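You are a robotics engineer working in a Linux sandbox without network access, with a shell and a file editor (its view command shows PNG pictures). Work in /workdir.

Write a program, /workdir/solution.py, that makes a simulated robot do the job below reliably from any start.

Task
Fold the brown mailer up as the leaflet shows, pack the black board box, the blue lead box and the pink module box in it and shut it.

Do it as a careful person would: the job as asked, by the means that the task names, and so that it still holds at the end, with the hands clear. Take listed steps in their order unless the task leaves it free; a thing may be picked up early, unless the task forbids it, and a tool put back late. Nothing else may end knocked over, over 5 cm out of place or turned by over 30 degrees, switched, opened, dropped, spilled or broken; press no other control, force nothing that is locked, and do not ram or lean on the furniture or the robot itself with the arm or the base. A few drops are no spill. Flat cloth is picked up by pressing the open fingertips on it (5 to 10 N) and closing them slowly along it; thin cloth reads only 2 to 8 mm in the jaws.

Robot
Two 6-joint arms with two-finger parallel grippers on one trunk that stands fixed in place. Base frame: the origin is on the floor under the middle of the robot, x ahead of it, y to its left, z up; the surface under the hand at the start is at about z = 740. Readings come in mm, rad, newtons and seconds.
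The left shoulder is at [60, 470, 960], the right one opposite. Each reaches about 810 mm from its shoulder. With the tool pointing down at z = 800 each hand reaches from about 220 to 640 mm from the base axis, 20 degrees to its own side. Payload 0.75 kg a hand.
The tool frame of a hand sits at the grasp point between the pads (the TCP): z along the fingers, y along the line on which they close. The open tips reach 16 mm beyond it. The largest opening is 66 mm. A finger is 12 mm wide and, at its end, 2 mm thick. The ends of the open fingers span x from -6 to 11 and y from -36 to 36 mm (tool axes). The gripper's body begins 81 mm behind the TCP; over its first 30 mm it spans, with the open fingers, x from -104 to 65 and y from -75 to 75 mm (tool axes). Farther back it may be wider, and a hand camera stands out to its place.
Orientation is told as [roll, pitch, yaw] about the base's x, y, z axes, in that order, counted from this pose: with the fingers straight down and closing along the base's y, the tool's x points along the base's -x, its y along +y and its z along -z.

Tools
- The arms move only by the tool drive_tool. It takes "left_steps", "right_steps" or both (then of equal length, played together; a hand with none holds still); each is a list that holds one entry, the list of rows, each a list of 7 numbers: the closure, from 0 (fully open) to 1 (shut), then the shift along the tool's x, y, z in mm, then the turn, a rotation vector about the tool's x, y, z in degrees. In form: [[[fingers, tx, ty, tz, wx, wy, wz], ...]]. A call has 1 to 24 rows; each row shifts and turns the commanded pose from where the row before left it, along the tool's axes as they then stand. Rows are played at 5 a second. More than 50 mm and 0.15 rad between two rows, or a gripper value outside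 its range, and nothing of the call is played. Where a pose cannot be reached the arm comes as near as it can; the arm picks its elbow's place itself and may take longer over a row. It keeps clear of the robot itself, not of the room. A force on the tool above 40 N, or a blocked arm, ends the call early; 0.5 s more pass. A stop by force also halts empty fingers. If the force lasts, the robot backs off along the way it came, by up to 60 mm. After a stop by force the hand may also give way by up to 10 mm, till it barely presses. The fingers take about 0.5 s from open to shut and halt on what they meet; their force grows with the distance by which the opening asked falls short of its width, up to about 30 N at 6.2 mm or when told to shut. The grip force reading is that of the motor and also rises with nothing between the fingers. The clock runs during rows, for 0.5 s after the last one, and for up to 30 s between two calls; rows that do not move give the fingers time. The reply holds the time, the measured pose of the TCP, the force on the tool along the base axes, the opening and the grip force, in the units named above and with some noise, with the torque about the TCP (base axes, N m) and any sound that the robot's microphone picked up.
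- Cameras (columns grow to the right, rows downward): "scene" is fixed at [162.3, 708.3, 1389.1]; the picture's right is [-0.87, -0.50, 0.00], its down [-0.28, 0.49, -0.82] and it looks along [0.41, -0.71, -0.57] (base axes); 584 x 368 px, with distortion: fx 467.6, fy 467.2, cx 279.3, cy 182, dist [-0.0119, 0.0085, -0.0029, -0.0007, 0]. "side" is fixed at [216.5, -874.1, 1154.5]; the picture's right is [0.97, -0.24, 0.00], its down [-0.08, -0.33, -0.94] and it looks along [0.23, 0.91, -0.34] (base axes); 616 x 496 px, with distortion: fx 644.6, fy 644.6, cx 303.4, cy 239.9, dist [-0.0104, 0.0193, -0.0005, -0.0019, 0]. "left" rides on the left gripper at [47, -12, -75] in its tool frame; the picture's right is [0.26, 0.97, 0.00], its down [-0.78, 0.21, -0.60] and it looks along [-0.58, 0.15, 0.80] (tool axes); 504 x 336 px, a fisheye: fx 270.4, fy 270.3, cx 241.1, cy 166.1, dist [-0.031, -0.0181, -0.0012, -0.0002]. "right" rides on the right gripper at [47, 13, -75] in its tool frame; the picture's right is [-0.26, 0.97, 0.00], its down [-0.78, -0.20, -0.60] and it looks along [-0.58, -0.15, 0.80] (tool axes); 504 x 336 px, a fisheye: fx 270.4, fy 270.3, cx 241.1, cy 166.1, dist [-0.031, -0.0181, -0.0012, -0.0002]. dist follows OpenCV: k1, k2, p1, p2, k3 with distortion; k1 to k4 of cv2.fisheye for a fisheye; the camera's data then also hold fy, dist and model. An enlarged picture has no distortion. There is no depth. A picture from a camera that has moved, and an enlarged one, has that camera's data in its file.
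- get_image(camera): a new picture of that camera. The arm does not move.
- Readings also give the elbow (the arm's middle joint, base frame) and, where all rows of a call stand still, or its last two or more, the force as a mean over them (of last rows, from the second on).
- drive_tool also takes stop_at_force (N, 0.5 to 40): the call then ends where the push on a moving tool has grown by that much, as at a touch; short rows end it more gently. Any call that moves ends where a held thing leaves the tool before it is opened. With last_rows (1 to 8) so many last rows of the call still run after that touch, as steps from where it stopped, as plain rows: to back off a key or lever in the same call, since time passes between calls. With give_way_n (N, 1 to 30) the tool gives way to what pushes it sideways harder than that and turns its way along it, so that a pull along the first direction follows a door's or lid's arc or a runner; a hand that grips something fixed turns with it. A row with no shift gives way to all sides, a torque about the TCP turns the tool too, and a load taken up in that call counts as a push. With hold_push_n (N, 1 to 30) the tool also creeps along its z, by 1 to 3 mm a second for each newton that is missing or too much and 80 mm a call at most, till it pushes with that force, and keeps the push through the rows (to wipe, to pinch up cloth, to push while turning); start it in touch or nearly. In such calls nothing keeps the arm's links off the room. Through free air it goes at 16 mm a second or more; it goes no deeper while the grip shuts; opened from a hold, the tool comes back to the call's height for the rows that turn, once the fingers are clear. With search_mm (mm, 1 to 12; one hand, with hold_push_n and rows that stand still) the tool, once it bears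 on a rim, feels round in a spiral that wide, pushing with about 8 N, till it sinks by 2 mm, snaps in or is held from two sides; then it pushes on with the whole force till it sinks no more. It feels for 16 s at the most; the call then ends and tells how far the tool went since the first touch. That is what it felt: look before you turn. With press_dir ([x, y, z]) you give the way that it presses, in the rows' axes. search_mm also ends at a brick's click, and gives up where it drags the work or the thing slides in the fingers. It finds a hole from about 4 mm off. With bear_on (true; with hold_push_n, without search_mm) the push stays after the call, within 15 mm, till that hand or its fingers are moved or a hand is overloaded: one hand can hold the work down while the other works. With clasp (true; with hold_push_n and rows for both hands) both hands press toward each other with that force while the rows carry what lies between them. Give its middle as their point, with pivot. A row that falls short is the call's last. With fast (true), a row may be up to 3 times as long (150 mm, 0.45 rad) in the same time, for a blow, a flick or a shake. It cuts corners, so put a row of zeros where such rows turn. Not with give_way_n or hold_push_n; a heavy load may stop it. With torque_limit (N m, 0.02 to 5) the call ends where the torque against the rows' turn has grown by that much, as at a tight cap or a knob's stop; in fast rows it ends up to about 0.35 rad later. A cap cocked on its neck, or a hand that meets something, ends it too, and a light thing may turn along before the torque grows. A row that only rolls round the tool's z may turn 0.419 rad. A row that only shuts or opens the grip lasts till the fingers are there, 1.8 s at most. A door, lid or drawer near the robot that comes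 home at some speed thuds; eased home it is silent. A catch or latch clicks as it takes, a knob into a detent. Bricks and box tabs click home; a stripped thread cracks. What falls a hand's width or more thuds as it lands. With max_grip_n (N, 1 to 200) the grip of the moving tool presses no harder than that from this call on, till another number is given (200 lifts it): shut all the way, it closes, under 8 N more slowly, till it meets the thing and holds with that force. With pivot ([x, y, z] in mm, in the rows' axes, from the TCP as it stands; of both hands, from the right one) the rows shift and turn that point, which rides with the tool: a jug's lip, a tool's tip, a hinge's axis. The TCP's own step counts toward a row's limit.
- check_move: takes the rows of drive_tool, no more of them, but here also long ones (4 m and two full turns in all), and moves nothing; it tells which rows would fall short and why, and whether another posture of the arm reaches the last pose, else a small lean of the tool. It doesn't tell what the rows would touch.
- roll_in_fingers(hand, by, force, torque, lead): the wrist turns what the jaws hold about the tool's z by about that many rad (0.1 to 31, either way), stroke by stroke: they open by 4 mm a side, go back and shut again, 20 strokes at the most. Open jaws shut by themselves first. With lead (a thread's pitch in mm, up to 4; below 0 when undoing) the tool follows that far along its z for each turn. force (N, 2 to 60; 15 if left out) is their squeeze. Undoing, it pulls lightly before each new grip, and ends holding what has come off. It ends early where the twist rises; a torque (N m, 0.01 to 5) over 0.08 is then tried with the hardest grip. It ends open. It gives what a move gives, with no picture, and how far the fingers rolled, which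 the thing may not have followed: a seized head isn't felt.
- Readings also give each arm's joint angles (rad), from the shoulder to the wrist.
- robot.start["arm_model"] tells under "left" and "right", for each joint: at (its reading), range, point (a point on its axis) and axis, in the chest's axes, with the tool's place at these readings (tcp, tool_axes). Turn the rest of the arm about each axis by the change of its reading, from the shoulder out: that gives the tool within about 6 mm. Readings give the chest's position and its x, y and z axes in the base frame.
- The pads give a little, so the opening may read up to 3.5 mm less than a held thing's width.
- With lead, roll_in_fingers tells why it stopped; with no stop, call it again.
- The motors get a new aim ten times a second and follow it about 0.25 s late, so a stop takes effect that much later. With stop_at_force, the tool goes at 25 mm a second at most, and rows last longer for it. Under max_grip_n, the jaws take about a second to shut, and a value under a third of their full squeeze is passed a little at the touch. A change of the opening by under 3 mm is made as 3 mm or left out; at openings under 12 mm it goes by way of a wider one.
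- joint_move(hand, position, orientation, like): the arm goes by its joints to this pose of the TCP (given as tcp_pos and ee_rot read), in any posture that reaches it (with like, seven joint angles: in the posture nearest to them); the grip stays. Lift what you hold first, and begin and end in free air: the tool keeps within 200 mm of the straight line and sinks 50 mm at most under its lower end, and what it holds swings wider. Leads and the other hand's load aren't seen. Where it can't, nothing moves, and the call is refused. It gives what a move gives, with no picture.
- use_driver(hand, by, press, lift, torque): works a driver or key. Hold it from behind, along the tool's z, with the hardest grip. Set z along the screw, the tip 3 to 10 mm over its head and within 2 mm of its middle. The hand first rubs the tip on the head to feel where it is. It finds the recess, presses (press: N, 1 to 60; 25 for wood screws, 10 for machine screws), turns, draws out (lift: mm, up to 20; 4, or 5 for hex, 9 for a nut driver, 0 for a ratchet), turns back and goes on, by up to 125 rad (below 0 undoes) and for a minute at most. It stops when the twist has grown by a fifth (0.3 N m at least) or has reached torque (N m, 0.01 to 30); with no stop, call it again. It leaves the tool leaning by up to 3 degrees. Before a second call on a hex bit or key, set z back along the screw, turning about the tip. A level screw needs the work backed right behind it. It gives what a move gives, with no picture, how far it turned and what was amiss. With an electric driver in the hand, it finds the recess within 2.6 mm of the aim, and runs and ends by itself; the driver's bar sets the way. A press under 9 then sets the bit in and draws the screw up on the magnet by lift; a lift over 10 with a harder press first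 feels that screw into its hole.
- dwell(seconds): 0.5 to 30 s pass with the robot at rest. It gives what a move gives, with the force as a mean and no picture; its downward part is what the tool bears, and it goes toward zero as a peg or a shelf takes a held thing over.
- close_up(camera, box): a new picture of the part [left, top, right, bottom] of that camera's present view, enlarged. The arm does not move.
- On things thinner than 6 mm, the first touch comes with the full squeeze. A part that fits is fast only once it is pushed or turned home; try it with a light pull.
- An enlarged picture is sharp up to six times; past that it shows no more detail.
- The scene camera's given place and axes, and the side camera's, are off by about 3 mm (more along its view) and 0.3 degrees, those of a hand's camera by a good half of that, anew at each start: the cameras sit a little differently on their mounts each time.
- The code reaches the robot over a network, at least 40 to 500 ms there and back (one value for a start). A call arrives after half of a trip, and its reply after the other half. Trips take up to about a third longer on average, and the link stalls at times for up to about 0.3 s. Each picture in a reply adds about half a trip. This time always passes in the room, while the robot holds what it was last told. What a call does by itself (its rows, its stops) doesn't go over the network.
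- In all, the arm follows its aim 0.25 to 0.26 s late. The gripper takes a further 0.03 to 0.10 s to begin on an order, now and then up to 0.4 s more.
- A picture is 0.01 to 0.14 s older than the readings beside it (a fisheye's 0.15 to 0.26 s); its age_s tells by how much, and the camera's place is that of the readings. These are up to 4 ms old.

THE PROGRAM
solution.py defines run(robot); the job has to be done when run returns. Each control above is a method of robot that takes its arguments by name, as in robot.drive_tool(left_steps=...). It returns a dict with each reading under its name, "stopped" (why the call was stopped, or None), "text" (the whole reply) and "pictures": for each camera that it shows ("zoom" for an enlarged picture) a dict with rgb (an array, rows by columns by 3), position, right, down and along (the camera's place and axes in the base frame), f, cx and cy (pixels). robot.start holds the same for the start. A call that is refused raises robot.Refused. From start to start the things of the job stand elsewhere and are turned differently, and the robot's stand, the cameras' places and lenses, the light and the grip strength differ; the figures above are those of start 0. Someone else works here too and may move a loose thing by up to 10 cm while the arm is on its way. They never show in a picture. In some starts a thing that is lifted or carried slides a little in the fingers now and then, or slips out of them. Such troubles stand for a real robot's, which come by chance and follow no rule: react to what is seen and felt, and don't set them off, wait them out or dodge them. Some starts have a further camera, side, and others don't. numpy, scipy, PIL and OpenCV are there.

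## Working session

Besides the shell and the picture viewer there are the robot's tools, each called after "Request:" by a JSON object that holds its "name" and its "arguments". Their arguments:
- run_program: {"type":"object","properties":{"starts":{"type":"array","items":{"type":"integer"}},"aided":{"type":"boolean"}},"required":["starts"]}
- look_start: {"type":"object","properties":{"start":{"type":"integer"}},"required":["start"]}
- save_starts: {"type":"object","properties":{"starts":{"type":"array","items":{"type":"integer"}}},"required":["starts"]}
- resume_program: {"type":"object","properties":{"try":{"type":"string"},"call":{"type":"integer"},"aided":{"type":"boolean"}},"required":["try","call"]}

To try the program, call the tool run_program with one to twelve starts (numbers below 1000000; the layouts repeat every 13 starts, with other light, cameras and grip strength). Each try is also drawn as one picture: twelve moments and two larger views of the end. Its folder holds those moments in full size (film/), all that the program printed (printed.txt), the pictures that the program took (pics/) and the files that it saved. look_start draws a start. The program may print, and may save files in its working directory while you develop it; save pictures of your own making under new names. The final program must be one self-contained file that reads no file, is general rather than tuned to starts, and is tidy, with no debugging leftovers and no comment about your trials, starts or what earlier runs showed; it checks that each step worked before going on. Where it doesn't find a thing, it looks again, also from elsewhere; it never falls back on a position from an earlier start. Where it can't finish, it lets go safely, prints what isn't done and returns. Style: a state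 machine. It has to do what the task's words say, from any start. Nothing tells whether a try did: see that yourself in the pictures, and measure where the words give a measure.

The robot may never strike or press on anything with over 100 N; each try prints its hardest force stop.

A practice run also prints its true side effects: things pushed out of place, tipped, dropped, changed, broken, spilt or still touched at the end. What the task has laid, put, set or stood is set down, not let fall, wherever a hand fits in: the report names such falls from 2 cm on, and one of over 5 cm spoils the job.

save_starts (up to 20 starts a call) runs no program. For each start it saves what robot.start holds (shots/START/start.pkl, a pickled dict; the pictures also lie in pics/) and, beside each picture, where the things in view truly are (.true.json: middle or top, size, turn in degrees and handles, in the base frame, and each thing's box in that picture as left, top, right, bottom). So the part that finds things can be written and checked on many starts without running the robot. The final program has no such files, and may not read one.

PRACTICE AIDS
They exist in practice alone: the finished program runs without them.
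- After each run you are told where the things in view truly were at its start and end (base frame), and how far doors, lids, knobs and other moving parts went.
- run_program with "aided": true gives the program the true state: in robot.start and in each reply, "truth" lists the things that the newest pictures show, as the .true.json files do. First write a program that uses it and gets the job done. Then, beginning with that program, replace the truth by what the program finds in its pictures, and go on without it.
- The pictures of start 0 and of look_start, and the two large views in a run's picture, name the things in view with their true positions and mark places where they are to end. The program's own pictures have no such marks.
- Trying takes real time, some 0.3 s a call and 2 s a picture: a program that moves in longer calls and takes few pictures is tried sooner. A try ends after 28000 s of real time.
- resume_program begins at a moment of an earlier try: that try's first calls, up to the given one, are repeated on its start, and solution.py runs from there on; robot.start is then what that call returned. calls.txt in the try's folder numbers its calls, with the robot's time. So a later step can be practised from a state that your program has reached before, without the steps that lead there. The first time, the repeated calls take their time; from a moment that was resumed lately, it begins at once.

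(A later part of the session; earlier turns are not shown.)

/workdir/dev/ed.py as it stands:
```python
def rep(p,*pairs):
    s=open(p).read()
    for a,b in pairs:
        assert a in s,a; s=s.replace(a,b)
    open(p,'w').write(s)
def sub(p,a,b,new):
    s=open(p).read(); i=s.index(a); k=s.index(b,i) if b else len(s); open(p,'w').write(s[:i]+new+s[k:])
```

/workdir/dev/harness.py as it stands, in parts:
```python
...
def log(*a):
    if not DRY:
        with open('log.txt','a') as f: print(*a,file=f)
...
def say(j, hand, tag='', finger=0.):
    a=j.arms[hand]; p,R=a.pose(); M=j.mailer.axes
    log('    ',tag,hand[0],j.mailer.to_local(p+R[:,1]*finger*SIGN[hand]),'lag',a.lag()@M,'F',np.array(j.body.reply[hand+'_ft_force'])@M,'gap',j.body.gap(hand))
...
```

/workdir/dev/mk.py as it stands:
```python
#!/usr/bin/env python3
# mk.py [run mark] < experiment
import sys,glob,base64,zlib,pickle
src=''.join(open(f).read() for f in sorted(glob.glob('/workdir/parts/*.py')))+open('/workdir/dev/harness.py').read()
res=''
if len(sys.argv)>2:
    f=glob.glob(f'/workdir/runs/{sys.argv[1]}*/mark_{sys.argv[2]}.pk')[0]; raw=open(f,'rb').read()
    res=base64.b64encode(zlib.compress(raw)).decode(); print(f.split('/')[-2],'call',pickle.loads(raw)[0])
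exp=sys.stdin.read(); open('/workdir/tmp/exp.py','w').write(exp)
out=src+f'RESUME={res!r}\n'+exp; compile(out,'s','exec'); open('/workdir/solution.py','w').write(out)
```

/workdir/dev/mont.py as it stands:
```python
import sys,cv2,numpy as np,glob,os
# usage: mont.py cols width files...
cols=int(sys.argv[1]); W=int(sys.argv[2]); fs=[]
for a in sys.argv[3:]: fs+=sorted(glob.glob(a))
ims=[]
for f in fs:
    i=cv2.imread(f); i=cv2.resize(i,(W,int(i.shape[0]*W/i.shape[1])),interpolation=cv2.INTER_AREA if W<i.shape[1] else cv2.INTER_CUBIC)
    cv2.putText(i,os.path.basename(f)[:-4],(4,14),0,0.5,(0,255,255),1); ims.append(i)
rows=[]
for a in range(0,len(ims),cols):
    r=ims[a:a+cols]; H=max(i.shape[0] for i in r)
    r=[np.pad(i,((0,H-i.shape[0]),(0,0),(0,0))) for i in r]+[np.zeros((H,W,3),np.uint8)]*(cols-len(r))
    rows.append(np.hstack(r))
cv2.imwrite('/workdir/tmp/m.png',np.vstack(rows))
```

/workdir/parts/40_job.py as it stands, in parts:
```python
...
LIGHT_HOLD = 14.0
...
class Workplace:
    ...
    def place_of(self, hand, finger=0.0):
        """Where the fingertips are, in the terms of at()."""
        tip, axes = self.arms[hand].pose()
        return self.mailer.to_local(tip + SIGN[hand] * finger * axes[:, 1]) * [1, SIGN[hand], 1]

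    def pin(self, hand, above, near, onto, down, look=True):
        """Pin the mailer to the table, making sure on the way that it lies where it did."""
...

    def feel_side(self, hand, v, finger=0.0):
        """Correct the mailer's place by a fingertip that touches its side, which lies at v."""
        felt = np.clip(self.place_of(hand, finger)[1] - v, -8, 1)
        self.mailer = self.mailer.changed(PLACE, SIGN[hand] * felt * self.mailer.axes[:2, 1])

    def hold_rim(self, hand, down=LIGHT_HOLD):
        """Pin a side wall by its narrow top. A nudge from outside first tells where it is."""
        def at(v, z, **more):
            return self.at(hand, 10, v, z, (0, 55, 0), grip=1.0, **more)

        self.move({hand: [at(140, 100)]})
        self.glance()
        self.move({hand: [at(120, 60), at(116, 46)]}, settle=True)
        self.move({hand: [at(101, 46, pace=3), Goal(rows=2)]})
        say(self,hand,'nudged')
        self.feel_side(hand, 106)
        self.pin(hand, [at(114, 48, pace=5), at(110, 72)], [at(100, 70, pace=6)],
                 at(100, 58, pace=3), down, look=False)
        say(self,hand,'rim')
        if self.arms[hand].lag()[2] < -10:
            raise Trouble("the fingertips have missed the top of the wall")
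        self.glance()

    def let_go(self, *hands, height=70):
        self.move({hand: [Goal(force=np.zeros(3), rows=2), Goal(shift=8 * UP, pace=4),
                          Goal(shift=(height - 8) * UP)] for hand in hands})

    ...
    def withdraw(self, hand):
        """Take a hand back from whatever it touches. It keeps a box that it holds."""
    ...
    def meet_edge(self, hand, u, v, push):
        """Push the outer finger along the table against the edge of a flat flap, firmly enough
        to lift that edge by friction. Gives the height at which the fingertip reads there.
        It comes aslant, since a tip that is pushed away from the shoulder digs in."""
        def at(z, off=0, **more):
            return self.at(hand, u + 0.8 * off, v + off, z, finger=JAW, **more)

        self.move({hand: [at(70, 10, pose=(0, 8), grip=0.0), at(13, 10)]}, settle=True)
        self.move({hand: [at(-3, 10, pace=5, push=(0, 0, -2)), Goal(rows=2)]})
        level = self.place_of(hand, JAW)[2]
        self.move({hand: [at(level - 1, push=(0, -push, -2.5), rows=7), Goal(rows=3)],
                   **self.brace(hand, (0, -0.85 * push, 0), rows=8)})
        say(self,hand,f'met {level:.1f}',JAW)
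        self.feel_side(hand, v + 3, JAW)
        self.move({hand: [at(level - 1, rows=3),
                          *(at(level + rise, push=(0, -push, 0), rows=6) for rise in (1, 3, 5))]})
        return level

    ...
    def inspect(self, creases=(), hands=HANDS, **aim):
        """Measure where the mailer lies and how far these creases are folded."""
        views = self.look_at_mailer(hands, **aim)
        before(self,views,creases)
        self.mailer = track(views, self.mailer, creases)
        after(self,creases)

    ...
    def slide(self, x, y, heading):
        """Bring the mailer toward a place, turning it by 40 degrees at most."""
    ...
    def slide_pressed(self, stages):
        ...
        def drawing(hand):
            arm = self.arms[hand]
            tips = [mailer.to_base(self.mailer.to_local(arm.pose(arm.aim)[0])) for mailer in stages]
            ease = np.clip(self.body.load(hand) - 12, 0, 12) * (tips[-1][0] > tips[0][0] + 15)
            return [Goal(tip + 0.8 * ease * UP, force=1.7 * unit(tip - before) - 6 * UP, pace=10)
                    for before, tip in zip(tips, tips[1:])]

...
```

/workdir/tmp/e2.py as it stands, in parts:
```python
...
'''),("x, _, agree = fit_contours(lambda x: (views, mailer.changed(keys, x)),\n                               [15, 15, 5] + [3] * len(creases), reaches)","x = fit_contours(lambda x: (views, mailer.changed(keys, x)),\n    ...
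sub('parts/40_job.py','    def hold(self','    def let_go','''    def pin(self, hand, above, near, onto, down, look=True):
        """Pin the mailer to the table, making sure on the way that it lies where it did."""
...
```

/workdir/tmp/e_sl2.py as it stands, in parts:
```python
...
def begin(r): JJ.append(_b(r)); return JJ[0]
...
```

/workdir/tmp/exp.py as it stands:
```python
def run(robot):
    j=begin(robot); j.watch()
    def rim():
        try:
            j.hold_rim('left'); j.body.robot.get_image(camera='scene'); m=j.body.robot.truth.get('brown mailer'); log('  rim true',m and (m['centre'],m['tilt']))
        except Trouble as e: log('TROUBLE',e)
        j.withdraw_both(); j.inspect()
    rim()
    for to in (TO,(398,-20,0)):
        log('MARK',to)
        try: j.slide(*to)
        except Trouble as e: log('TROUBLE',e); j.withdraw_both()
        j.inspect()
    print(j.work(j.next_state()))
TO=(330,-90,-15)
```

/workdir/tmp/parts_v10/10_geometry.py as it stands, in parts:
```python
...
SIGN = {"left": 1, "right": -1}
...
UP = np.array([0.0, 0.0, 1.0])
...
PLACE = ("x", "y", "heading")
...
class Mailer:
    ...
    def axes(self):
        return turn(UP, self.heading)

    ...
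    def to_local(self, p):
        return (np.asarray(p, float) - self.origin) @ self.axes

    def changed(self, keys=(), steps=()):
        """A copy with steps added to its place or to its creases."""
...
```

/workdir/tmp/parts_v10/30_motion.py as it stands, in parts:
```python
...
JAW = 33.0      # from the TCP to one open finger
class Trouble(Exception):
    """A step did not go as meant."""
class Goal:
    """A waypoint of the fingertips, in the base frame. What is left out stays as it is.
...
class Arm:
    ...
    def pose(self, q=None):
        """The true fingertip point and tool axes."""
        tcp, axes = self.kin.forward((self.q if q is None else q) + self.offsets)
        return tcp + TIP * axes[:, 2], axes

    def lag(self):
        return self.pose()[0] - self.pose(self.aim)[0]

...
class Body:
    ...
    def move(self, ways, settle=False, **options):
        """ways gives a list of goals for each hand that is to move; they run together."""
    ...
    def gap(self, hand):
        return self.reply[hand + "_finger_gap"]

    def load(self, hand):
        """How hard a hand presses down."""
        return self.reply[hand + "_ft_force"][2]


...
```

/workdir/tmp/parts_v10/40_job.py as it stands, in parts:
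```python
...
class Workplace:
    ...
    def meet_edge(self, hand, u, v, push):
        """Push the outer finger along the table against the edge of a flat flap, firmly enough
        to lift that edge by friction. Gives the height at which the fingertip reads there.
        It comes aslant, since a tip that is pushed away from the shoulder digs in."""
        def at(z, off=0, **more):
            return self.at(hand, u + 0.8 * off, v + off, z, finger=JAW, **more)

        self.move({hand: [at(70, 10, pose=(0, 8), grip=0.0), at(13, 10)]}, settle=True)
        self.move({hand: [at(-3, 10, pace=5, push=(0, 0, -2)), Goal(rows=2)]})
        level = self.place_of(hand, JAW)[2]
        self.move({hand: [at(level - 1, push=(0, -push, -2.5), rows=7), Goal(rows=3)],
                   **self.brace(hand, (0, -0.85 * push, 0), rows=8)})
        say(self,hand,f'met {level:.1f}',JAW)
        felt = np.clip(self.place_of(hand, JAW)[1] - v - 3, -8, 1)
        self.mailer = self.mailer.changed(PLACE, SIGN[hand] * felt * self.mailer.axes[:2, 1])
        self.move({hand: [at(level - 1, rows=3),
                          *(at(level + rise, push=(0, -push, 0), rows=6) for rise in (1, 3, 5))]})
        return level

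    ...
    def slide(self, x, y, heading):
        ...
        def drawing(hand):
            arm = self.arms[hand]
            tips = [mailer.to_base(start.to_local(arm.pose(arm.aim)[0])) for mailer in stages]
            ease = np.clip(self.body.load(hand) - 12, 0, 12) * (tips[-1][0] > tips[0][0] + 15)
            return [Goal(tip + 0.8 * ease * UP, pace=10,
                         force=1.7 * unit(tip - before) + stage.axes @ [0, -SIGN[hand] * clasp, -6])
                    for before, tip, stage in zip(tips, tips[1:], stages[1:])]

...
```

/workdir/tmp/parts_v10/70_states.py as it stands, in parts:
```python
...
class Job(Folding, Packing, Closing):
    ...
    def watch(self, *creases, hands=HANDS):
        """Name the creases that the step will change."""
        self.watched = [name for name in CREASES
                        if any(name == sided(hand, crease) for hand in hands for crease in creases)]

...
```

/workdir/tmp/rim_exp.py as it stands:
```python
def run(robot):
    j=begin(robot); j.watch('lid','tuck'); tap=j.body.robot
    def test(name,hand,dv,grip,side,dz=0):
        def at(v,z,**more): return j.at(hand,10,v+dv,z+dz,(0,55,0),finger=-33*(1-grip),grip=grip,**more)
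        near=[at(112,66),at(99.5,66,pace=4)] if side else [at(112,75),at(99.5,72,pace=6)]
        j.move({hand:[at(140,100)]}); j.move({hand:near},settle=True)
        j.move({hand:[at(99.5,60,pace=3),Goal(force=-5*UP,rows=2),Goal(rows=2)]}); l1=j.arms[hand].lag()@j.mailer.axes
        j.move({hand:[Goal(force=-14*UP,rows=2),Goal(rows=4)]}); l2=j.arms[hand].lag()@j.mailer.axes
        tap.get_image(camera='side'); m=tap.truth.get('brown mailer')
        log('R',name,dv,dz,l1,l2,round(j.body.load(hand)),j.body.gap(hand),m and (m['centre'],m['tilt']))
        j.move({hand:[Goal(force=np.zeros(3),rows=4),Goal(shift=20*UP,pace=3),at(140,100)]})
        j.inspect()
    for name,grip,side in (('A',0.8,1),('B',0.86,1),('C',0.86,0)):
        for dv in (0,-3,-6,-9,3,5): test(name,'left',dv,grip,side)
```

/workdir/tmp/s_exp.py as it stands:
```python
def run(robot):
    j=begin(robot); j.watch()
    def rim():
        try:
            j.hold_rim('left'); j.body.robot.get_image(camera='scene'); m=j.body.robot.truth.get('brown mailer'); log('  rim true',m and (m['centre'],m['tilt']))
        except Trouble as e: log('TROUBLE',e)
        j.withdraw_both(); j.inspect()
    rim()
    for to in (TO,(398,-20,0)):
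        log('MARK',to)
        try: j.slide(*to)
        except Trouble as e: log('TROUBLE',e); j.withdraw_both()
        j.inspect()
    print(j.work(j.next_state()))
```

Request:
{"name": "resume_program", "arguments": {"try": "096_start113", "call": 877, "aided": true}}

```text
start 113: the program ran to its end; ended at 1868 s after 219 calls; force stops 0; side effects: none; picture: runs/108_start113/film.png
truly, at the start (base frame, mm): brown mailer middle [344.0, -70.0, 741.0], turned -77.0 degrees; black board box middle [659.0, -226.0, 749.0], turned -8.0 degrees; brown mailer inside top [348.0, -69.0, 743.0], turned -77.0 degrees; blue lead box middle [543.0, 303.0, 750.0], turned -94.0 degrees; pink module box middle [414.0, -323.0, 757.0], turned 179.0 degrees; brown mailer right outer wall middle [373.0, -199.0, 741.0], turned to -0.0 degrees (shut 90.0, open 0.0); brown mailer right wall top middle [380.0, -231.0, 741.0], turned to 0.0 degrees (shut 90.0, open 0.0); brown mailer right inner wall middle [387.0, -262.0, 741.0], turned to 0.0 degrees (shut 90.0, open 0.0); brown mailer left wall top middle [308.0, 91.0, 741.0], turned to 0.0 degrees (shut 90.0, open 0.0); brown mailer left inner wall middle [301.0, 122.0, 741.0], turned to 0.0 degrees (shut 90.0, open 0.0); brown mailer right front ear middle [289.0, -210.0, 741.0], turned to -0.0 degrees (shut 90.0, open 0.0); brown mailer left outer wall middle [315.0, 60.0, 741.0], turned to -0.0 degrees (shut 90.0, open 0.0); brown mailer left back ear middle [399.0, 71.0, 741.0], turned to 0.0 degrees (shut 90.0, open 0.0); brown mailer right back ear middle [453.0, -173.0, 741.0], turned to 0.0 degrees (shut 90.0, open 0.0); brown mailer left front ear middle [235.0, 34.0, 741.0], turned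 to -0.0 degrees (shut 90.0, open 0.0); brown mailer front wall middle [261.0, -88.0, 741.0], turned to 0.0 degrees (shut 90.0, open 0.0)
truly, at the end (base frame, mm): brown mailer middle [365.0, 32.0, 741.0], turned -118.0 degrees; black board box middle [332.0, -29.0, 752.0], turned -28.0 degrees; brown mailer inside top [369.0, 30.0, 743.0], turned -118.0 degrees; blue lead box middle [381.0, 47.0, 753.0], turned 152.0 degrees; pink module box middle [361.0, 8.0, 760.0], turned -28.0 degrees; brown mailer right lid wing middle [354.0, -66.0, 856.0], turned to 90.4 degrees (shut 90.0, open 0.0); brown mailer tuck flap middle [417.0, 5.0, 935.0], turned to -0.4 degrees (shut 90.0, open 0.0); brown mailer left lid wing middle [439.0, 96.0, 856.0], turned to 93.4 degrees (shut 90.0, open 0.0); brown mailer right wall top middle [319.0, -57.0, 799.0], turned to 90.6 degrees (shut 90.0, open 0.0); brown mailer lid middle [416.0, 5.0, 854.0], turned to -1.0 degrees (shut 90.0, open 0.0); brown mailer front wall middle [315.0, 58.0, 770.0], turned to 90.6 degrees (shut 90.0, open 0.0); brown mailer right outer wall middle [317.0, -60.0, 771.0], turned to 89.5 degrees (shut 90.0, open 0.0); brown mailer right inner wall middle [320.0, -54.0, 771.0], turned to 88.6 degrees (shut 90.0, open 0.0); brown mailer left front ear middle [386.0, 143.0, 769.0], turned to 70.6 degrees (shut 90.0, open 0.0); brown mailer left inner wall middle [437.0, 168.0, 780.0], turned to 49.9 degrees (shut 90.0, open 0.0); brown mailer left back ear middle [439.0, 106.0, 769.0], turned to 90.6 degrees (shut 90.0, open 0.0)
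truly, parts that move: brown mailer right outer wall turns from 90 (shut) to 0 (open) degrees: -0 at the start, -0 to 89.5 on the way, 89.5 at the end; brown mailer right wall top turns from 90 (shut) to 0 (open) degrees: 0 at the start, 0 to 92.5 on the way, 90.6 at the end; brown mailer right inner wall turns from 90 (shut) to 0 (open) degrees: 0 at the start, 0 to 88.6 on the way, 88.6 at the end; brown mailer left wall top turns from 90 (shut) to 0 (open) degrees: 0 at the start, 0 to 96.5 on the way, 55 at the end; brown mailer left inner wall turns from 90 (shut) to 0 (open) degrees: 0 at the start, 0 to 105.5 on the way, 49.9 at the end; brown mailer right front ear turns from 90 (shut) to 0 (open) degrees: -0 at the start, -0 to 89.5 on the way, 89.5 at the end; brown mailer left outer wall turns from 90 (shut) to 0 (open) degrees: -0 at the start, -0 to 90 on the way, 6.3 at the end; brown mailer left back ear turns from 90 (shut) to 0 (open) degrees: 0 at the start, 0 to 97.2 on the way, 90.6 at the end
('centre', (398, -20))
```

```bash
cd /workdir && grep "nudged\|rim\|LOOK\|TROU\|MARK\|!" runs/108_start113/log.txt | cut -c1-90;  (cat tmp/s_exp.py; echo "TO=(330,-90,-15)") | python3 dev/mk.py 096_start125 lid1
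```

```text
     nudged l [12.1 99.5 49.4] lag [ 2.1 -1.5  3.4] F [-1.   2.   1.4] gap 0.0
     rim l [10.4 98.6 62.5] lag [ 0.4 -1.5  4.5] F [ 2.1 -5.  19.2] gap 0.0
  rim true ([410.0, -19.0, 743.0], 1)
LOOK 914 363 117 -3.9 err 35.2 14.8 -23.9 | LBE=90 LFE=90 LI=106 LR=74 LW=92 RI=87 RO=-107
MARK (470, 40, 20)
TROUBLE the mailer has been moved
LOOK 935 315 178 9.7 err 27.1 -1.2 -11.3 | LBE=89 LFE=89 LI=51 LO=86 LR=81 LW=109
MARK (398, -20, 0)
TROUBLE the mailer has been moved
LOOK 956 292 232 -17.9 err 7.8 -3.6 0.1 | LBE=89 LFE=89 LI=60 LO=43 LR=55
MARK centre_3984 956 t=1698
LOOK 976 350 42 -34.0 err 5.1 -3.9 0.0 | LBE=82 LI=53 LO=26 LR=59 LW=94
MARK centre_3985 976 t=1723
LOOK 996 352 28 -32.8 err 4.9 -4.8 0.2 | LI=53 LO=20 LR=59 LW=94
MARK centre_3986 996 t=1747
LOOK 1016 355 27 -31.6 err 4.3 -4.8 -0.6 | LFE=87 LI=53 LO=17 LR=59 LW=94
MARK centre_3987 1016 t=1771
LOOK 1036 359 27 -30.9 err 4.6 -4.1 0.1 | LI=53 LO=16 LR=59 LW=94
MARK centre_3988 1036 t=1795
LOOK 1056 361 29 -29.0 err 4.4 -4.0 -0.0 | LFE=75 LI=53 LO=10 LR=59 LW=94
MARK centre_3989 1056 t=1819
LOOK 1076 365 29 -28.0 err 4.8 -4.6 0.0 | LFE=74 LI=51 LO=9 LR=56 LW=94
MARK centre_39810 1076 t=1843
LOOK 1096 370 27 -28.1 err 5.4 -5.0 -0.1 | LFE=71 LI=50 LO=6 LR=55 LW=93
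MARK centre_39811 1096 t=1868
096_start125 call 854
```

Request:
{"name": "resume_program", "arguments": {"try": "096_start125", "call": 854, "aided": true}}

```text
start 125: the program ran to its end; ended at 2022 s after 227 calls; force stops 1, the hardest at 40 N; side effects: none; picture: runs/109_start125/film.png
truly, at the start (base frame, mm): brown mailer middle [357.0, -28.0, 741.0], turned -60.0 degrees; black board box middle [362.0, -307.0, 749.0], turned -28.0 degrees; brown mailer inside top [360.0, -26.0, 743.0], turned -60.0 degrees; blue lead box middle [461.0, 249.0, 750.0], turned -11.0 degrees; pink module box middle [526.0, -339.0, 757.0], turned 49.0 degrees; brown mailer left back ear middle [366.0, 122.0, 741.0], turned to 0.0 degrees (shut 90.0, open 0.0); brown mailer left outer wall middle [290.0, 86.0, 741.0], turned to -0.0 degrees (shut 90.0, open 0.0); brown mailer left wall top middle [273.0, 114.0, 741.0], turned to 0.0 degrees (shut 90.0, open 0.0); brown mailer right inner wall middle [456.0, -198.0, 741.0], turned to 0.0 degrees (shut 90.0, open 0.0); brown mailer left inner wall middle [257.0, 142.0, 741.0], turned to 0.0 degrees (shut 90.0, open 0.0); brown mailer left lid wing middle [446.0, 156.0, 741.0], turned to 0.0 degrees (shut 90.0, open 0.0); brown mailer back wall middle [431.0, 15.0, 741.0], turned to -0.0 degrees (shut 90.0, open 0.0); brown mailer right wall top middle [440.0, -170.0, 741.0], turned to 0.0 degrees (shut 90.0, open 0.0); brown mailer left front ear middle [221.0, 37.0, 741.0], turned to -0.0 degrees (shut 90.0, open 0.0); brown mailer right front ear middle [347.0, -178.0, 741.0], turned to -0.0 degrees (shut 90.0, open 0.0); brown mailer lid middle [503.0, 58.0, 741.0], turned to -0.0 degrees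 (shut 90.0, open 0.0)
truly, at the end (base frame, mm): brown mailer middle [292.0, 2.0, 741.0], turned -137.0 degrees; black board box middle [293.0, -19.0, 752.0], turned -48.0 degrees; brown mailer inside top [295.0, -1.0, 743.0], turned -137.0 degrees; blue lead box middle [354.0, 48.0, 753.0], turned -48.0 degrees; pink module box middle [327.0, 12.0, 760.0], turned 132.0 degrees; brown mailer right lid wing middle [252.0, -88.0, 856.0], turned to 93.3 degrees (shut 90.0, open 0.0); brown mailer tuck flap middle [334.0, -43.0, 935.0], turned to -0.4 degrees (shut 90.0, open 0.0); brown mailer lid middle [332.0, -41.0, 854.0], turned to -1.0 degrees (shut 90.0, open 0.0); brown mailer right wall top middle [219.0, -67.0, 799.0], turned to 91.1 degrees (shut 90.0, open 0.0); brown mailer right back ear middle [241.0, -90.0, 769.0], turned to 89.5 degrees (shut 90.0, open 0.0); brown mailer right outer wall middle [216.0, -69.0, 771.0], turned to 89.5 degrees (shut 90.0, open 0.0); brown mailer right inner wall middle [222.0, -64.0, 771.0], turned to 88.2 degrees (shut 90.0, open 0.0); brown mailer left lid wing middle [389.0, 40.0, 856.0], turned to 76.5 degrees (shut 90.0, open 0.0); brown mailer front wall middle [254.0, 43.0, 770.0], turned to 89.9 degrees (shut 90.0, open 0.0); brown mailer right front ear middle [197.0, -44.0, 769.0], turned to 89.5 degrees (shut 90.0, open 0.0); brown mailer left front ear middle [345.0, 94.0, 769.0], turned to 85.3 degrees (shut 90.0, open 0.0)
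truly, parts that move: brown mailer left back ear turns from 90 (shut) to 0 (open) degrees: 0 at the start, -75.5 to 147.8 on the way, 84.5 at the end; brown mailer left outer wall turns from 90 (shut) to 0 (open) degrees: -0 at the start, -0.6 to 90.5 on the way, 38.8 at the end; brown mailer left wall top turns from 90 (shut) to 0 (open) degrees: 0 at the start, -0.8 to 104.3 on the way, 90.2 at the end; brown mailer right inner wall turns from 90 (shut) to 0 (open) degrees: 0 at the start, -0.1 to 110.3 on the way, 88.2 at the end; brown mailer left inner wall turns from 90 (shut) to 0 (open) degrees: 0 at the start, -0.3 to 110.7 on the way, 30.8 at the end; brown mailer left lid wing turns from 90 (shut) to 0 (open) degrees: 0 at the start, 0 to 153.3 on the way, 76.5 at the end; brown mailer back wall turns from 90 (shut) to 0 (open) degrees: -0 at the start, -0.1 to 161.3 on the way, 89.3 at the end; brown mailer right wall top turns from 90 (shut) to 0 (open) degrees: 0 at the start, -0.2 to 98.9 on the way, 91.1 at the end
trouble: the mailer has been moved
trouble: the arm was stopped: stopped in row 1 (left hand): the force on the tool passed its limit at 40 N (the readings are from after the stop); the commanded pose is now the measured one
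trouble: the arm was stopped: out of reach
trouble: the arm was stopped: out of reach
trouble: the arm was stopped: out of reach
trouble: the arm was stopped: out of reach
trouble: the arm was stopped: out of reach
('centre', (398, -20))
```

```bash
cd /workdir && grep "nudged\|rim\|LOOK\|TROU\|MARK\|!" runs/109_start125/log.txt | cut -c1-90
```

```text
     nudged l [11.2 99.8 49.5] lag [ 1.3 -1.2  3.5] F [-1.7  2.3  1.5] gap 0.0
     rim l [10.4 98.4 62.3] lag [ 0.4 -1.6  4.3] F [ 2.  -2.8 20.6] gap 0.0
  rim true ([417.0, -23.0, 743.0], 1)
LOOK 890 362 98 2.2 err 31.4 0.3 -16.8 | LFE=90 LI=105 LR=74 RO=-13 RW=94
MARK (330, -90, -15)
TROUBLE the mailer has been moved
LOOK 911 312 181 8.1 err 18.9 12.0 -11.9 | LFE=90 LI=50 LR=84 LW=106 RW=94
MARK (398, -20, 0)
TROUBLE the mailer has been moved
LOOK 932 274 193 1.7 err 12.6 -3.9 -13.3 | LFE=89 LI=48 LR=94 LW=126 RO=226 RW=94
MARK centre_3983 932 t=1820
TROUBLE the mailer has been moved ['do_centre', 'slide', 'slide_clasped', 'glance']
MARK recover1 937 t=1826
LOOK 953 280 232 -29.8 err -4.0 2.6 0.2 | LFE=90 LI=49 LO=60 LR=63 RW=94
MARK centre_3984 953 t=1846
   ! 960 ['stopped in row 1 (left hand): the force on the tool passed its limit at 40 N (t
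TROUBLE the arm was stopped: stopped in row 1 (left hand): the force on the tool passed it
MARK recover2 960 t=1856
LOOK 976 286 230 -33.1 err -4.1 2.9 -0.1 | LBE=85 LFE=90 LI=27 LO=52 LR=87 RW=94
MARK centre_3985 976 t=1875
LOOK 996 287 3 -47.2 err -5.0 1.0 -0.2 | LBE=84 LFE=85 LI=31 LO=39 LW=76 RW=93
MARK centre_3986 996 t=1903
   ! 997 ["right hand out of reach, approached as far as the arm can: row 6 (row 6: the ar
TROUBLE the arm was stopped: out of reach ['do_centre', 'slide', 'slide_clasped', 'move', 
MARK recover3 997 t=1908
LOOK 1013 287 2 -46.9 err -5.0 0.3 0.1 | LBE=84 LFE=85 LI=31 LO=39 LW=76 RW=93
MARK centre_3987 1013 t=1926
   ! 1014 ["right hand out of reach, approached as far as the arm can: row 5 (row 5: the a
TROUBLE the arm was stopped: out of reach ['do_centre', 'slide', 'slide_clasped', 'move', 
MARK recover4 1014 t=1931
LOOK 1030 287 2 -46.9 err -5.1 0.4 0.1 | LBE=84 LFE=85 LI=31 LO=39 LW=76 RW=93
MARK centre_3988 1030 t=1949
   ! 1031 ["right hand out of reach, approached as far as the arm can: row 5 (row 5: the a
TROUBLE the arm was stopped: out of reach ['do_centre', 'slide', 'slide_clasped', 'move', 
MARK recover5 1031 t=1954
LOOK 1047 287 2 -46.9 err -5.0 0.4 0.1 | LBE=84 LFE=85 LI=31 LO=39 LW=76 RW=93
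MARK centre_3989 1047 t=1972
   ! 1048 ["right hand out of reach, approached as far as the arm can: row 5 (row 5: the a
TROUBLE the arm was stopped: out of reach ['do_centre', 'slide', 'slide_clasped', 'move', 
MARK recover6 1048 t=1978
LOOK 1064 287 2 -46.9 err -5.0 0.4 0.1 | LBE=84 LFE=85 LI=31 LO=39 LW=76 RW=93
MARK centre_39810 1064 t=1996
   ! 1065 ["right hand out of reach, approached as far as the arm can: row 5 (row 5: the a
TROUBLE the arm was stopped: out of reach ['do_centre', 'slide', 'slide_clasped', 'move', 
MARK recover7 1065 t=2002
LOOK 1081 287 2 -46.9 err -4.9 0.5 0.1 | LBE=84 LFE=85 LI=31 LO=39 LW=76 RW=93
MARK centre_39811 1081 t=2020
```

```bash
cd /workdir && python3 - <<'E'
import pickle,cv2,numpy as np
d=pickle.load(open('runs/108_start113/look0914.pk','rb'))
for i,v in enumerate(d['views']):
    cv2.imwrite(f'tmp/h{i}{v["name"]}.png',cv2.imdecode(v['png'],1)); print(i,v['name'],np.round(v['position']))
E
python3 dev/mont.py 3 420 'tmp/h[0-9]*.png'; sed -n '893,906p' runs/108_start113/calls.txt | tr '\n' ';'
```

```text
0 left [384. 230. 998.]
1 right [ 386. -274.  998.]
2 left [ 256.  125. 1030.]
3 right [ 255. -171. 1028.]
4 scene [ 174.  999. 1577.]
5 side [ 344. -822. 1220.]
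893 1631.7 s drive_tool;894 1631.7 s get_image;895 1631.9 s get_image;896 1632.0 s close_up;897 1632.1 s close_up;898 1633.8 s get_image;899 1635.7 s drive_tool;900 1637.7 s drive_tool;901 1638.4 s drive_tool;902 1640.4 s drive_tool;903 1642.2 s drive_tool;904 1644.2 s drive_tool;905 1645.3 s drive_tool;906 1646.7 s drive_tool;
```

View /workdir/tmp/m.png

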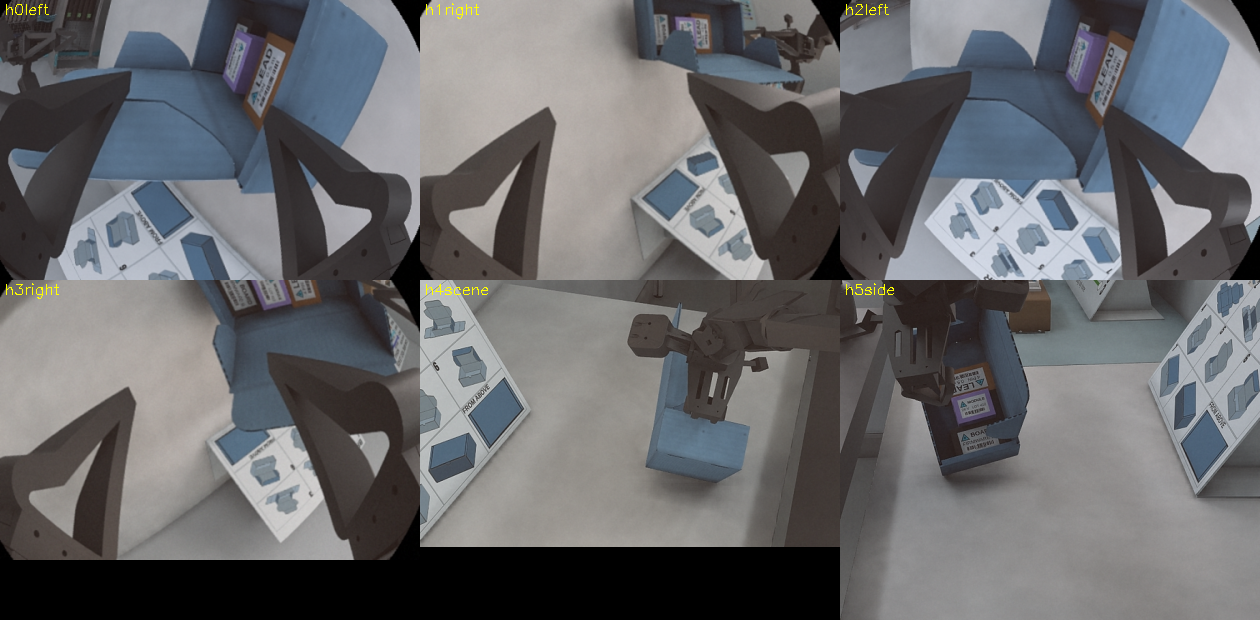

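```bash
cd /workdir && python3 - <<'E'
import sys; sys.path.insert(0,'dev')
from ed import *
p='parts/40_job.py'
sub(p,"    def feel_side(","    def let_go(",'''    def hold_rim(self, hand, down=LIGHT_HOLD):
        """Pin a side wall with one fingertip on its top and the other outside it. The outer one
        is led against the wall; then the gap narrows, so that the wall is not wedged in it."""
        def at(v, z, gap, **more):
            return self.at(hand, 10, v, z, (0, 55, 0), finger=-gap / 2, grip=1 - gap / 66, **more)

        self.pin(hand, [at(140, 100, 16)], [at(112, 66.5, 16), at(95.5, 66.5, 16, pace=4)],
                 at(97.5, 59, 9.2, pace=3), 0)
        for force in (3, down):
            self.move({hand: [Goal(force=-force * UP, rows=2)]})
            say(self,hand,'rim',-4.6)
            if not -8 < self.arms[hand].lag()[2] < 6:
                raise Trouble("the fingers are not astride the edge of the wall")

''')
rep(p,("""        self.feel_side(hand, v + 3, JAW)
""","""        felt = np.clip(self.place_of(hand, JAW)[1] - v - 3, -8, 1)
        self.mailer = self.mailer.changed(PLACE, SIGN[hand] * felt * self.mailer.axes[:2, 1])
"""),("self.mailer.to_local(arm.pose(arm.aim)[0])","start.to_local(arm.pose(arm.aim)[0])"))
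open('tmp/rim_exp.py','w').write('''def run(robot):
    j=begin(robot); j.watch(); tap=j.body.robot; hand='left'
    def test(name,dv,dz):
        def at(v,z,gap,**more): return j.at(hand,10,v+dv,z+dz,(0,55,0),finger=-gap/2,grip=1-gap/66,**more)
        g,v,z=(16,95.5,66.5) if name=='W' else (9.2,97.5,63)
        L=lambda:j.arms[hand].lag()@j.mailer.axes
        j.move({hand:[at(140,100,g)]}); j.move({hand:[at(112,z,g),at(v,z,g,pace=4)]},settle=True); l0=L()
        j.move({hand:[at(97.5,59,9.2,pace=3),Goal(rows=2),Goal(force=-3*UP,rows=2)]}); l1=L()
        if -8<l1[2]<6: j.move({hand:[Goal(force=-14*UP,rows=2),Goal(rows=4)]})
        l2=L(); tap.get_image(camera='scene'); m=tap.truth.get('brown mailer')
        log('R',name,dv,dz,l0[1:],l1[1:],l2[1:],round(j.body.load(hand)),j.body.gap(hand),m and m['tilt'],end_of(m))
        j.withdraw(hand); j.inspect()
        if j.mailer.y<-40: j.slide(405,-12,0); j.inspect()
    def end_of(m): return m and round(m['centre'][1]-j.mailer.y)
    for t in TESTS: test(*t)
''')
E
(cat tmp/rim_exp.py; echo "TESTS=[('W',0,0),('X',0,0),('W',0,-3),('W',3,0),('W',-3,0),('X',0,0),('W',0,0),('W',0,3)]") | python3 dev/mk.py 105_start134 lid1
```

```text
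105_start134 call 958
```

Request:
{"name": "resume_program", "arguments": {"try": "105_start134", "call": 958, "aided": true}}

```text
start 134: the program ran to its end; ended at 2407 s after 200 calls; force stops 0; side effects: none; picture: runs/110_start134/film.png
truly, at the start (base frame, mm): brown mailer middle [398.0, -119.0, 741.0], turned -111.0 degrees; black board box middle [574.0, -362.0, 749.0], turned -156.0 degrees; brown mailer inside top [401.0, -120.0, 743.0], turned -111.0 degrees; blue lead box middle [557.0, 314.0, 750.0], turned -136.0 degrees; pink module box middle [446.0, -351.0, 757.0], turned 108.0 degrees; brown mailer right outer wall middle [351.0, -243.0, 741.0], turned to -0.0 degrees (shut 90.0, open 0.0); brown mailer right wall top middle [339.0, -273.0, 741.0], turned to 0.0 degrees (shut 90.0, open 0.0); brown mailer right inner wall middle [328.0, -303.0, 741.0], turned to 0.0 degrees (shut 90.0, open 0.0); brown mailer right front ear middle [275.0, -206.0, 741.0], turned to -0.0 degrees (shut 90.0, open 0.0); brown mailer right back ear middle [432.0, -265.0, 741.0], turned to 0.0 degrees (shut 90.0, open 0.0); brown mailer left front ear middle [363.0, 28.0, 741.0], turned to -0.0 degrees (shut 90.0, open 0.0); brown mailer front wall middle [318.0, -89.0, 741.0], turned to 0.0 degrees (shut 90.0, open 0.0); brown mailer back wall middle [478.0, -149.0, 741.0], turned to -0.0 degrees (shut 90.0, open 0.0); brown mailer left outer wall middle [445.0, 5.0, 741.0], turned to -0.0 degrees (shut 90.0, open 0.0); brown mailer right lid wing middle [517.0, -285.0, 741.0], turned to 0.0 degrees (shut 90.0, open 0.0); brown mailer left wall top middle [456.0, 35.0, 741.0], turned to 0.0 degrees (shut 90.0, open 0.0)
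truly, at the end (base frame, mm): brown mailer middle [406.0, -13.0, 741.0], turned -90.0 degrees; black board box middle [413.0, -73.0, 752.0], turned 5.0 degrees; brown mailer inside top [410.0, -13.0, 743.0], turned -90.0 degrees; blue lead box middle [419.0, 47.0, 753.0], turned 175.0 degrees; pink module box middle [411.0, -10.0, 760.0], turned -179.0 degrees; brown mailer right lid wing middle [443.0, -105.0, 856.0], turned to 90.4 degrees (shut 90.0, open 0.0); brown mailer left lid wing middle [443.0, 77.0, 856.0], turned to 93.5 degrees (shut 90.0, open 0.0); brown mailer right wall top middle [406.0, -114.0, 799.0], turned to 92.2 degrees (shut 90.0, open 0.0); brown mailer left wall top middle [406.0, 87.0, 799.0], turned to 93.5 degrees (shut 90.0, open 0.0); brown mailer tuck flap middle [466.0, -13.0, 935.0], turned to 0.0 degrees (shut 90.0, open 0.0); brown mailer right outer wall middle [406.0, -117.0, 771.0], turned to 89.5 degrees (shut 90.0, open 0.0); brown mailer right inner wall middle [406.0, -110.0, 771.0], turned to 87.1 degrees (shut 90.0, open 0.0); brown mailer left outer wall middle [406.0, 90.0, 771.0], turned to 89.5 degrees (shut 90.0, open 0.0); brown mailer left inner wall middle [406.0, 83.0, 771.0], turned to 85.7 degrees (shut 90.0, open 0.0); brown mailer lid middle [464.0, -13.0, 854.0], turned to -0.5 degrees (shut 90.0, open 0.0); brown mailer front wall middle [350.0, -13.0, 770.0], turned to 89.7 degrees (shut 90.0, open 0.0)
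truly, parts that move: brown mailer right outer wall turns from 90 (shut) to 0 (open) degrees: -0 at the start, -0 to 90.4 on the way, 89.5 at the end; brown mailer right wall top turns from 90 (shut) to 0 (open) degrees: 0 at the start, 0 to 92.4 on the way, 92.2 at the end; brown mailer right inner wall turns from 90 (shut) to 0 (open) degrees: 0 at the start, 0 to 87.1 on the way, 87.1 at the end; brown mailer right front ear turns from 90 (shut) to 0 (open) degrees: -0 at the start, -0 to 90.4 on the way, 89.6 at the end; brown mailer right back ear turns from 90 (shut) to 0 (open) degrees: 0 at the start, 0 to 90.3 on the way, 89.5 at the end; brown mailer left front ear turns from 90 (shut) to 0 (open) degrees: -0 at the start, -0 to 90.4 on the way, 89.6 at the end; brown mailer front wall turns from 90 (shut) to 0 (open) degrees: 0 at the start, 0 to 89.7 on the way, 89.7 at the end; brown mailer back wall turns from 90 (shut) to 0 (open) degrees: -0 at the start, -0 to 89.5 on the way, 89.5 at the end
```

```bash
cd /workdir && grep "^R\|TROU\|!" runs/110_start134/log.txt | cut -c1-90;  grep LOOK runs/110_start134/log.txt | cut -d' ' -f3-5 | tr '\n' ';'; (cat tmp/rim_exp.py; echo "TESTS=[('W',0,0),('X',0,0),('W',0,-3),('W',3,0),('W',-3,0),('X',0,0),('W',0,0),('W',0,3)]") | python3 dev/mk.py 105_start130 lid1
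```

```text
R W 0 0 [-1.8  3.4] [-3.1  3.5] [1.1 1.6] 22 12.8 0 -5
R X 0 0 [-1.1  1.2] [-4.   2.5] [-1.4  1.7] 22 13.4 1 -4
R W 0 -3 [-1.2  1.2] [-4.7  5.4] [-3.2  3.9] 28 13.4 0 -6
R W 3 0 [-0.3 -2.9] [-3.8  2.5] [-2.5  2. ] 24 13.2 0 -1
R W -3 0 [-0.4 -0.2] [-3.8  2.9] [-0.6  2.2] 24 13.4 1 -8
R X 0 0 [-0.1  0.5] [-2.6  3.6] [0.5 2.4] 25 13.4 0 -5
R W 0 0 [-0.  -3.9] [-4.5  3.2] [-2.   1.9] 24 13.0 1 -6
R W 0 3 [2.  0.2] [ 0.5 -0.1] [ 3.7 -0.9] 22 13.0 0 -3
414 -27 1.4;414 -33 1.5;416 -40 1.3;418 -44 0.9;409 -14 -0.0;410 -23 -0.1;414 -30 -0.6;416 -38 -0.9;418 -46 -1.3;408 -14 -0.1;105_start130 call 862
```

Request:
{"name": "resume_program", "arguments": {"try": "105_start130", "call": 862, "aided": true}}

```text
start 130: the program ran to its end; ended at 1974 s after 180 calls; force stops 0; side effects: none; picture: runs/111_start130/film.png
truly, at the start (base frame, mm): brown mailer middle [376.0, -58.0, 741.0], turned -78.0 degrees; black board box middle [497.0, -342.0, 749.0], turned -174.0 degrees; brown mailer inside top [380.0, -57.0, 743.0], turned -78.0 degrees; blue lead box middle [441.0, 276.0, 750.0], turned 47.0 degrees; pink module box middle [647.0, -234.0, 757.0], turned -85.0 degrees; brown mailer right inner wall middle [417.0, -250.0, 741.0], turned to 0.0 degrees (shut 90.0, open 0.0); brown mailer right wall top middle [410.0, -219.0, 741.0], turned to 0.0 degrees (shut 90.0, open 0.0); brown mailer right outer wall middle [404.0, -188.0, 741.0], turned to -0.0 degrees (shut 90.0, open 0.0); brown mailer right back ear middle [484.0, -163.0, 741.0], turned to 0.0 degrees (shut 90.0, open 0.0); brown mailer right front ear middle [320.0, -198.0, 741.0], turned to -0.0 degrees (shut 90.0, open 0.0); brown mailer right lid wing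 middle [566.0, -133.0, 741.0], turned to 0.0 degrees (shut 90.0, open 0.0); brown mailer left front ear middle [268.0, 47.0, 741.0], turned to -0.0 degrees (shut 90.0, open 0.0); brown mailer left outer wall middle [349.0, 72.0, 741.0], turned to -0.0 degrees (shut 90.0, open 0.0); brown mailer left wall top middle [342.0, 103.0, 741.0], turned to 0.0 degrees (shut 90.0, open 0.0); brown mailer left inner wall middle [335.0, 134.0, 741.0], turned to 0.0 degrees (shut 90.0, open 0.0); brown mailer front wall middle [293.0, -76.0, 741.0], turned to 0.0 degrees (shut 90.0, open 0.0)
truly, at the end (base frame, mm): brown mailer middle [412.0, -37.0, 741.0], turned -91.0 degrees; black board box middle [416.0, -93.0, 752.0], turned -179.0 degrees; brown mailer inside top [416.0, -37.0, 743.0], turned -91.0 degrees; blue lead box middle [417.0, 25.0, 753.0], turned 176.0 degrees; pink module box middle [417.0, -32.0, 760.0], turned 179.0 degrees; brown mailer right lid wing middle [448.0, -129.0, 856.0], turned to 89.9 degrees (shut 90.0, open 0.0); brown mailer left lid wing middle [451.0, 53.0, 856.0], turned to 94.1 degrees (shut 90.0, open 0.0); brown mailer right wall top middle [411.0, -137.0, 799.0], turned to 93.0 degrees (shut 90.0, open 0.0); brown mailer left wall top middle [414.0, 64.0, 799.0], turned to 92.8 degrees (shut 90.0, open 0.0); brown mailer tuck flap middle [472.0, -38.0, 935.0], turned to 0.1 degrees (shut 90.0, open 0.0); brown mailer right outer wall middle [411.0, -140.0, 771.0], turned to 89.5 degrees (shut 90.0, open 0.0); brown mailer right inner wall middle [411.0, -133.0, 771.0], turned to 86.3 degrees (shut 90.0, open 0.0); brown mailer left outer wall middle [414.0, 67.0, 771.0], turned to 89.5 degrees (shut 90.0, open 0.0); brown mailer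 lid middle [470.0, -38.0, 854.0], turned to -0.8 degrees (shut 90.0, open 0.0); brown mailer left inner wall middle [414.0, 60.0, 771.0], turned to 86.5 degrees (shut 90.0, open 0.0); brown mailer front wall middle [355.0, -36.0, 770.0], turned to 89.7 degrees (shut 90.0, open 0.0)
truly, parts that move: brown mailer right inner wall turns from 90 (shut) to 0 (open) degrees: 0 at the start, 0 to 86.3 on the way, 86.3 at the end; brown mailer right wall top turns from 90 (shut) to 0 (open) degrees: 0 at the start, 0 to 93.1 on the way, 93 at the end; brown mailer right outer wall turns from 90 (shut) to 0 (open) degrees: -0 at the start, -0 to 90.4 on the way, 89.5 at the end; brown mailer right back ear turns from 90 (shut) to 0 (open) degrees: 0 at the start, 0 to 90.1 on the way, 89.5 at the end; brown mailer right front ear turns from 90 (shut) to 0 (open) degrees: -0 at the start, -0 to 90.2 on the way, 89.5 at the end; brown mailer right lid wing turns from 90 (shut) to 0 (open) degrees: 0 at the start, 0 to 90.2 on the way, 89.9 at the end; brown mailer left front ear turns from 90 (shut) to 0 (open) degrees: -0 at the start, -0 to 90.1 on the way, 89.5 at the end; brown mailer left outer wall turns from 90 (shut) to 0 (open) degrees: -0 at the start, -0 to 90.4 on the way, 89.5 at the end
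```

```bash
cd /workdir && grep "^R\|TROU\|!" runs/111_start130/log.txt | cut -c1-90;  grep LOOK runs/111_start130/log.txt | cut -d' ' -f3-5 | tr '\n' ';'
```

```text
R W 0 0 [-2.2  1.8] [-2.4  3.2] [0.6 2.6] 22 11.6 2 -3
R X 0 0 [-0.1  1.1] [-3.5  2.5] [-0.1  1.6] 22 11.9 2 -4
R W 0 -3 [-1.   1.4] [-3.5  5.7] [-0.8  5.2] 25 11.6 1 -4
R W 3 0 [ 0.  -2.5] [-3.2  2.1] [-0.9  2.3] 21 12.7 1 -1
R W -3 0 [-0.8  0.9] [-1.8  2.4] [0.9 2.3] 23 12.2 2 -5
R X 0 0 [-1.7  0.3] [-2.7  3.2] [0.6 1.8] 23 11.9 0 -5
R W 0 0 [-1.1  0.3] [-1.3  2.2] [1.5 1.5] 23 11.9 0 -3
R W 0 3 [-0.8  0.8] [-0.9 -0.4] [ 3.4 -1.9] 20 12.7 1 -3
412 -28 1.4;412 -33 1.2;413 -39 0.9;413 -42 0.8;410 -15 0.1;410 -21 -0.2;411 -28 -0.5;412 -33 -0.7;412 -38 -0.8;
```

```bash
cd /workdir && python3 - <<'E'
import glob,json,numpy as np
for r in ('104_start130','104_start134'):
    fs=sorted(glob.glob(f'runs/{r}/pics/*_left.json'),key=lambda f:int(f.split('/')[-1].split('_')[0]))
    out=[]
    for f in fs:
        d=json.load(open(f)); n=int(f.split('/')[-1].split('_')[0])
        R=np.array([d['right'],d['down'],d['along']]).T; C=np.array([[0.26,0.97,0],[-0.78,0.21,-0.60],[-0.58,0.15,0.80]]).T
        A=R@np.linalg.inv(C); tip=np.array(d['position'])-A@[47,-12,-75]+16*A[:,2]
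        if abs(A[1,2]+0.82)<0.06 and abs(A[0,2])<0.2 and tip[2]<815: out.append(f"{n}:{tip[0]:.0f},{tip[1]:.0f},{tip[2]-740:.0f}")
    print(r,len(fs),fs[-1].split('/')[-1],out[:16])
E
```

```text
104_start130 156 1437_left.json ['1141:403,59,29', '1172:401,48,25', '1202:404,34,26', '1232:406,23,25', '1262:406,11,23', '1293:407,-1,23', '1323:415,-21,47', '1328:416,-21,47', '1337:418,-18,47', '1421:387,55,29']
104_start134 126 1241_left.json ['1012:414,65,34', '1042:414,51,32', '1073:419,38,32', '1103:420,25,30', '1133:426,11,30', '1164:425,-4,27', '1194:427,-17,26', '1224:429,-33,26']
```

```bash
cd /workdir && cat > tmp/tips.py <<'E'
import glob,json,numpy as np,sys
def tips(r,h='left'):
    fs=sorted(glob.glob(f'runs/{r}/pics/*_{h}.json'),key=lambda f:int(f.split('/')[-1].split('_')[0]))
    s=1 if h=='left' else -1
    for f in fs:
        d=json.load(open(f)); n=int(f.split('/')[-1].split('_')[0])
        R=np.array([d['right'],d['down'],d['along']]).T; C=np.array([[0.26*s,0.97,0],[-0.78,0.21*s,-0.60],[-0.58,0.15*s,0.80]]).T
        A=R@np.linalg.inv(C); yield n,np.array(d['position'])-A@[47,-12*s,-75]+16*A[:,2]-[0,0,740],A
E
python3 - <<'E'
import sys; sys.path.insert(0,'/workdir/tmp')
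from tips import *
for r in ['104_start130','106_start130','104_start134','107_start134']+[f'104_start{i}' for i in (124,126,127,128,129,131,132,133,135,136)]:
    print(r,[f"{n}:{t[1]:.0f},{t[2]:.0f}" for n,t,A in tips(r) if abs(A[1,2]+0.82)<0.05 and abs(A[0,2])<0.12 and t[2]<115 and A[0,0]<-.9][:4])
E
sed -n '1,2000p' runs/104_start130/calls.txt | grep dwell | tr '\n' ';' | sed 's/ s dwell//g'; echo; grep dwell runs/105_start130/calls.txt | tr '\n' ';' | sed 's/ s dwell//g'; grep MARK runs/105_start130/log.txt | cut -d' ' -f2,3 | tr '\n' ';'
```

```text
104_start130 ['1071:120,82', '1102:107,82', '1132:97,81', '1163:82,80']
106_start130 ['931:108,94', '946:61,53', '968:107,93', '988:3,89']
104_start134 ['973:111,88', '1003:101,89', '1012:65,34', '1033:84,89']
107_start134 ['1028:118,96', '1041:70,59', '1063:116,96', '1083:181,101']
104_start124 ['857:131,106', '864:90,66']
104_start126 ['919:119,97', '928:80,57']
104_start127 ['924:111,100', '933:72,62']
104_start128 ['934:111,89']
104_start129 ['895:126,93', '901:84,52']
104_start131 ['828:118,106', '838:76,65']
104_start132 ['953:118,84', '962:76,47', '967:76,47', '976:82,46']
104_start133 ['912:134,88', '921:92,47']
104_start135 ['814:108,92', '823:69,53']
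104_start136 ['880:118,91', '889:79,52']
202 294.1;232 349.0;254 419.6;255 435.3;330 594.4;331 610.1;392 732.1;393 747.8;424 824.7;432 855.4;469 949.9;477 980.6;514 1079.6;533 1147.0;548 1199.9;595 1318.5;617 1387.3;633 1446.8;927 1939.6;960 2020.6;993 2098.7;
216 293.3;246 344.9;268 416.6;269 432.3;341 578.6;342 594.3;406 706.0;414 736.8;450 825.8;458 856.7;497 950.1;517 1011.0;533 1064.6;580 1179.5;602 1241.0;618 1296.3;818 1642.9;851 1721.4;survey1 0;search1 27;clear_black1 32;clear_blue1 58;clear_pink1 95;centre_3301 136;centre_3302 163;handle1 193;back_wall1 226;centre_3981 287;front_wall1 315;centre_3982 352;ears_right1 382;ears_left1 427;side_wall_right1 471;side_wall_left1 553;pack_black1 640;pack_blue1 687;pack_pink1 732;wing_right1 796;wing_left1 829;lid1 862;
```

```bash
cd /workdir && grep -h "out of reach" runs/*/log.txt runs/*/printed.txt | grep -v "^TROUBLE\|^trouble" | awk '{print length($0) " " $0}' | sort -rn | cut -c1-420 | head -3; for r in 095_start113 096_start113 105_start130 105_start134; do grep -h "^survey" runs/$r/log.txt | cut -c1-150; done; grep -c "out of reach" runs/09[0-3]*/printed.txt runs/08[6-9]*/printed.txt 2>/dev/null | grep -v ":0"; grep -n "command" dev/dry.py | head
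```

```text
155    ! 1065 ["right hand out of reach, approached as far as the arm can: row 5 (row 5: the arm would meet the robot's body; short by 11.0 mm and 0.035 rad)"]
155    ! 1048 ["right hand out of reach, approached as far as the arm can: row 5 (row 5: the arm would meet the robot's body; short by 12.0 mm and 0.035 rad)"]
155    ! 1031 ["right hand out of reach, approached as far as the arm can: row 5 (row 5: the arm would meet the robot's body; short by 11.0 mm and 0.035 rad)"]
survey 0.8672235012054443 2349 [array([ 0.1, -0.1, -0.2,  1.4, -1.9, -0.7]), array([-0.5, -0.1,  0.1, -0.7, -0.1, -2. ])]
survey 0.8652665019035339 2300 [array([-1.5, -0.6,  0.6,  3.6,  0.5,  1.3]), array([-0.1, -0. , -0.2, -0.1,  0.4, -1.7])]
survey 0.7930226922035217 2374 [array([-0.2, -0.3, -0.1,  1.1, -0.6, -1. ]), array([-2.3, -0.1, -0.2,  5.2,  0.8, -4.3])]grep: runs/095_start113/log.txt: No such file or directory
```

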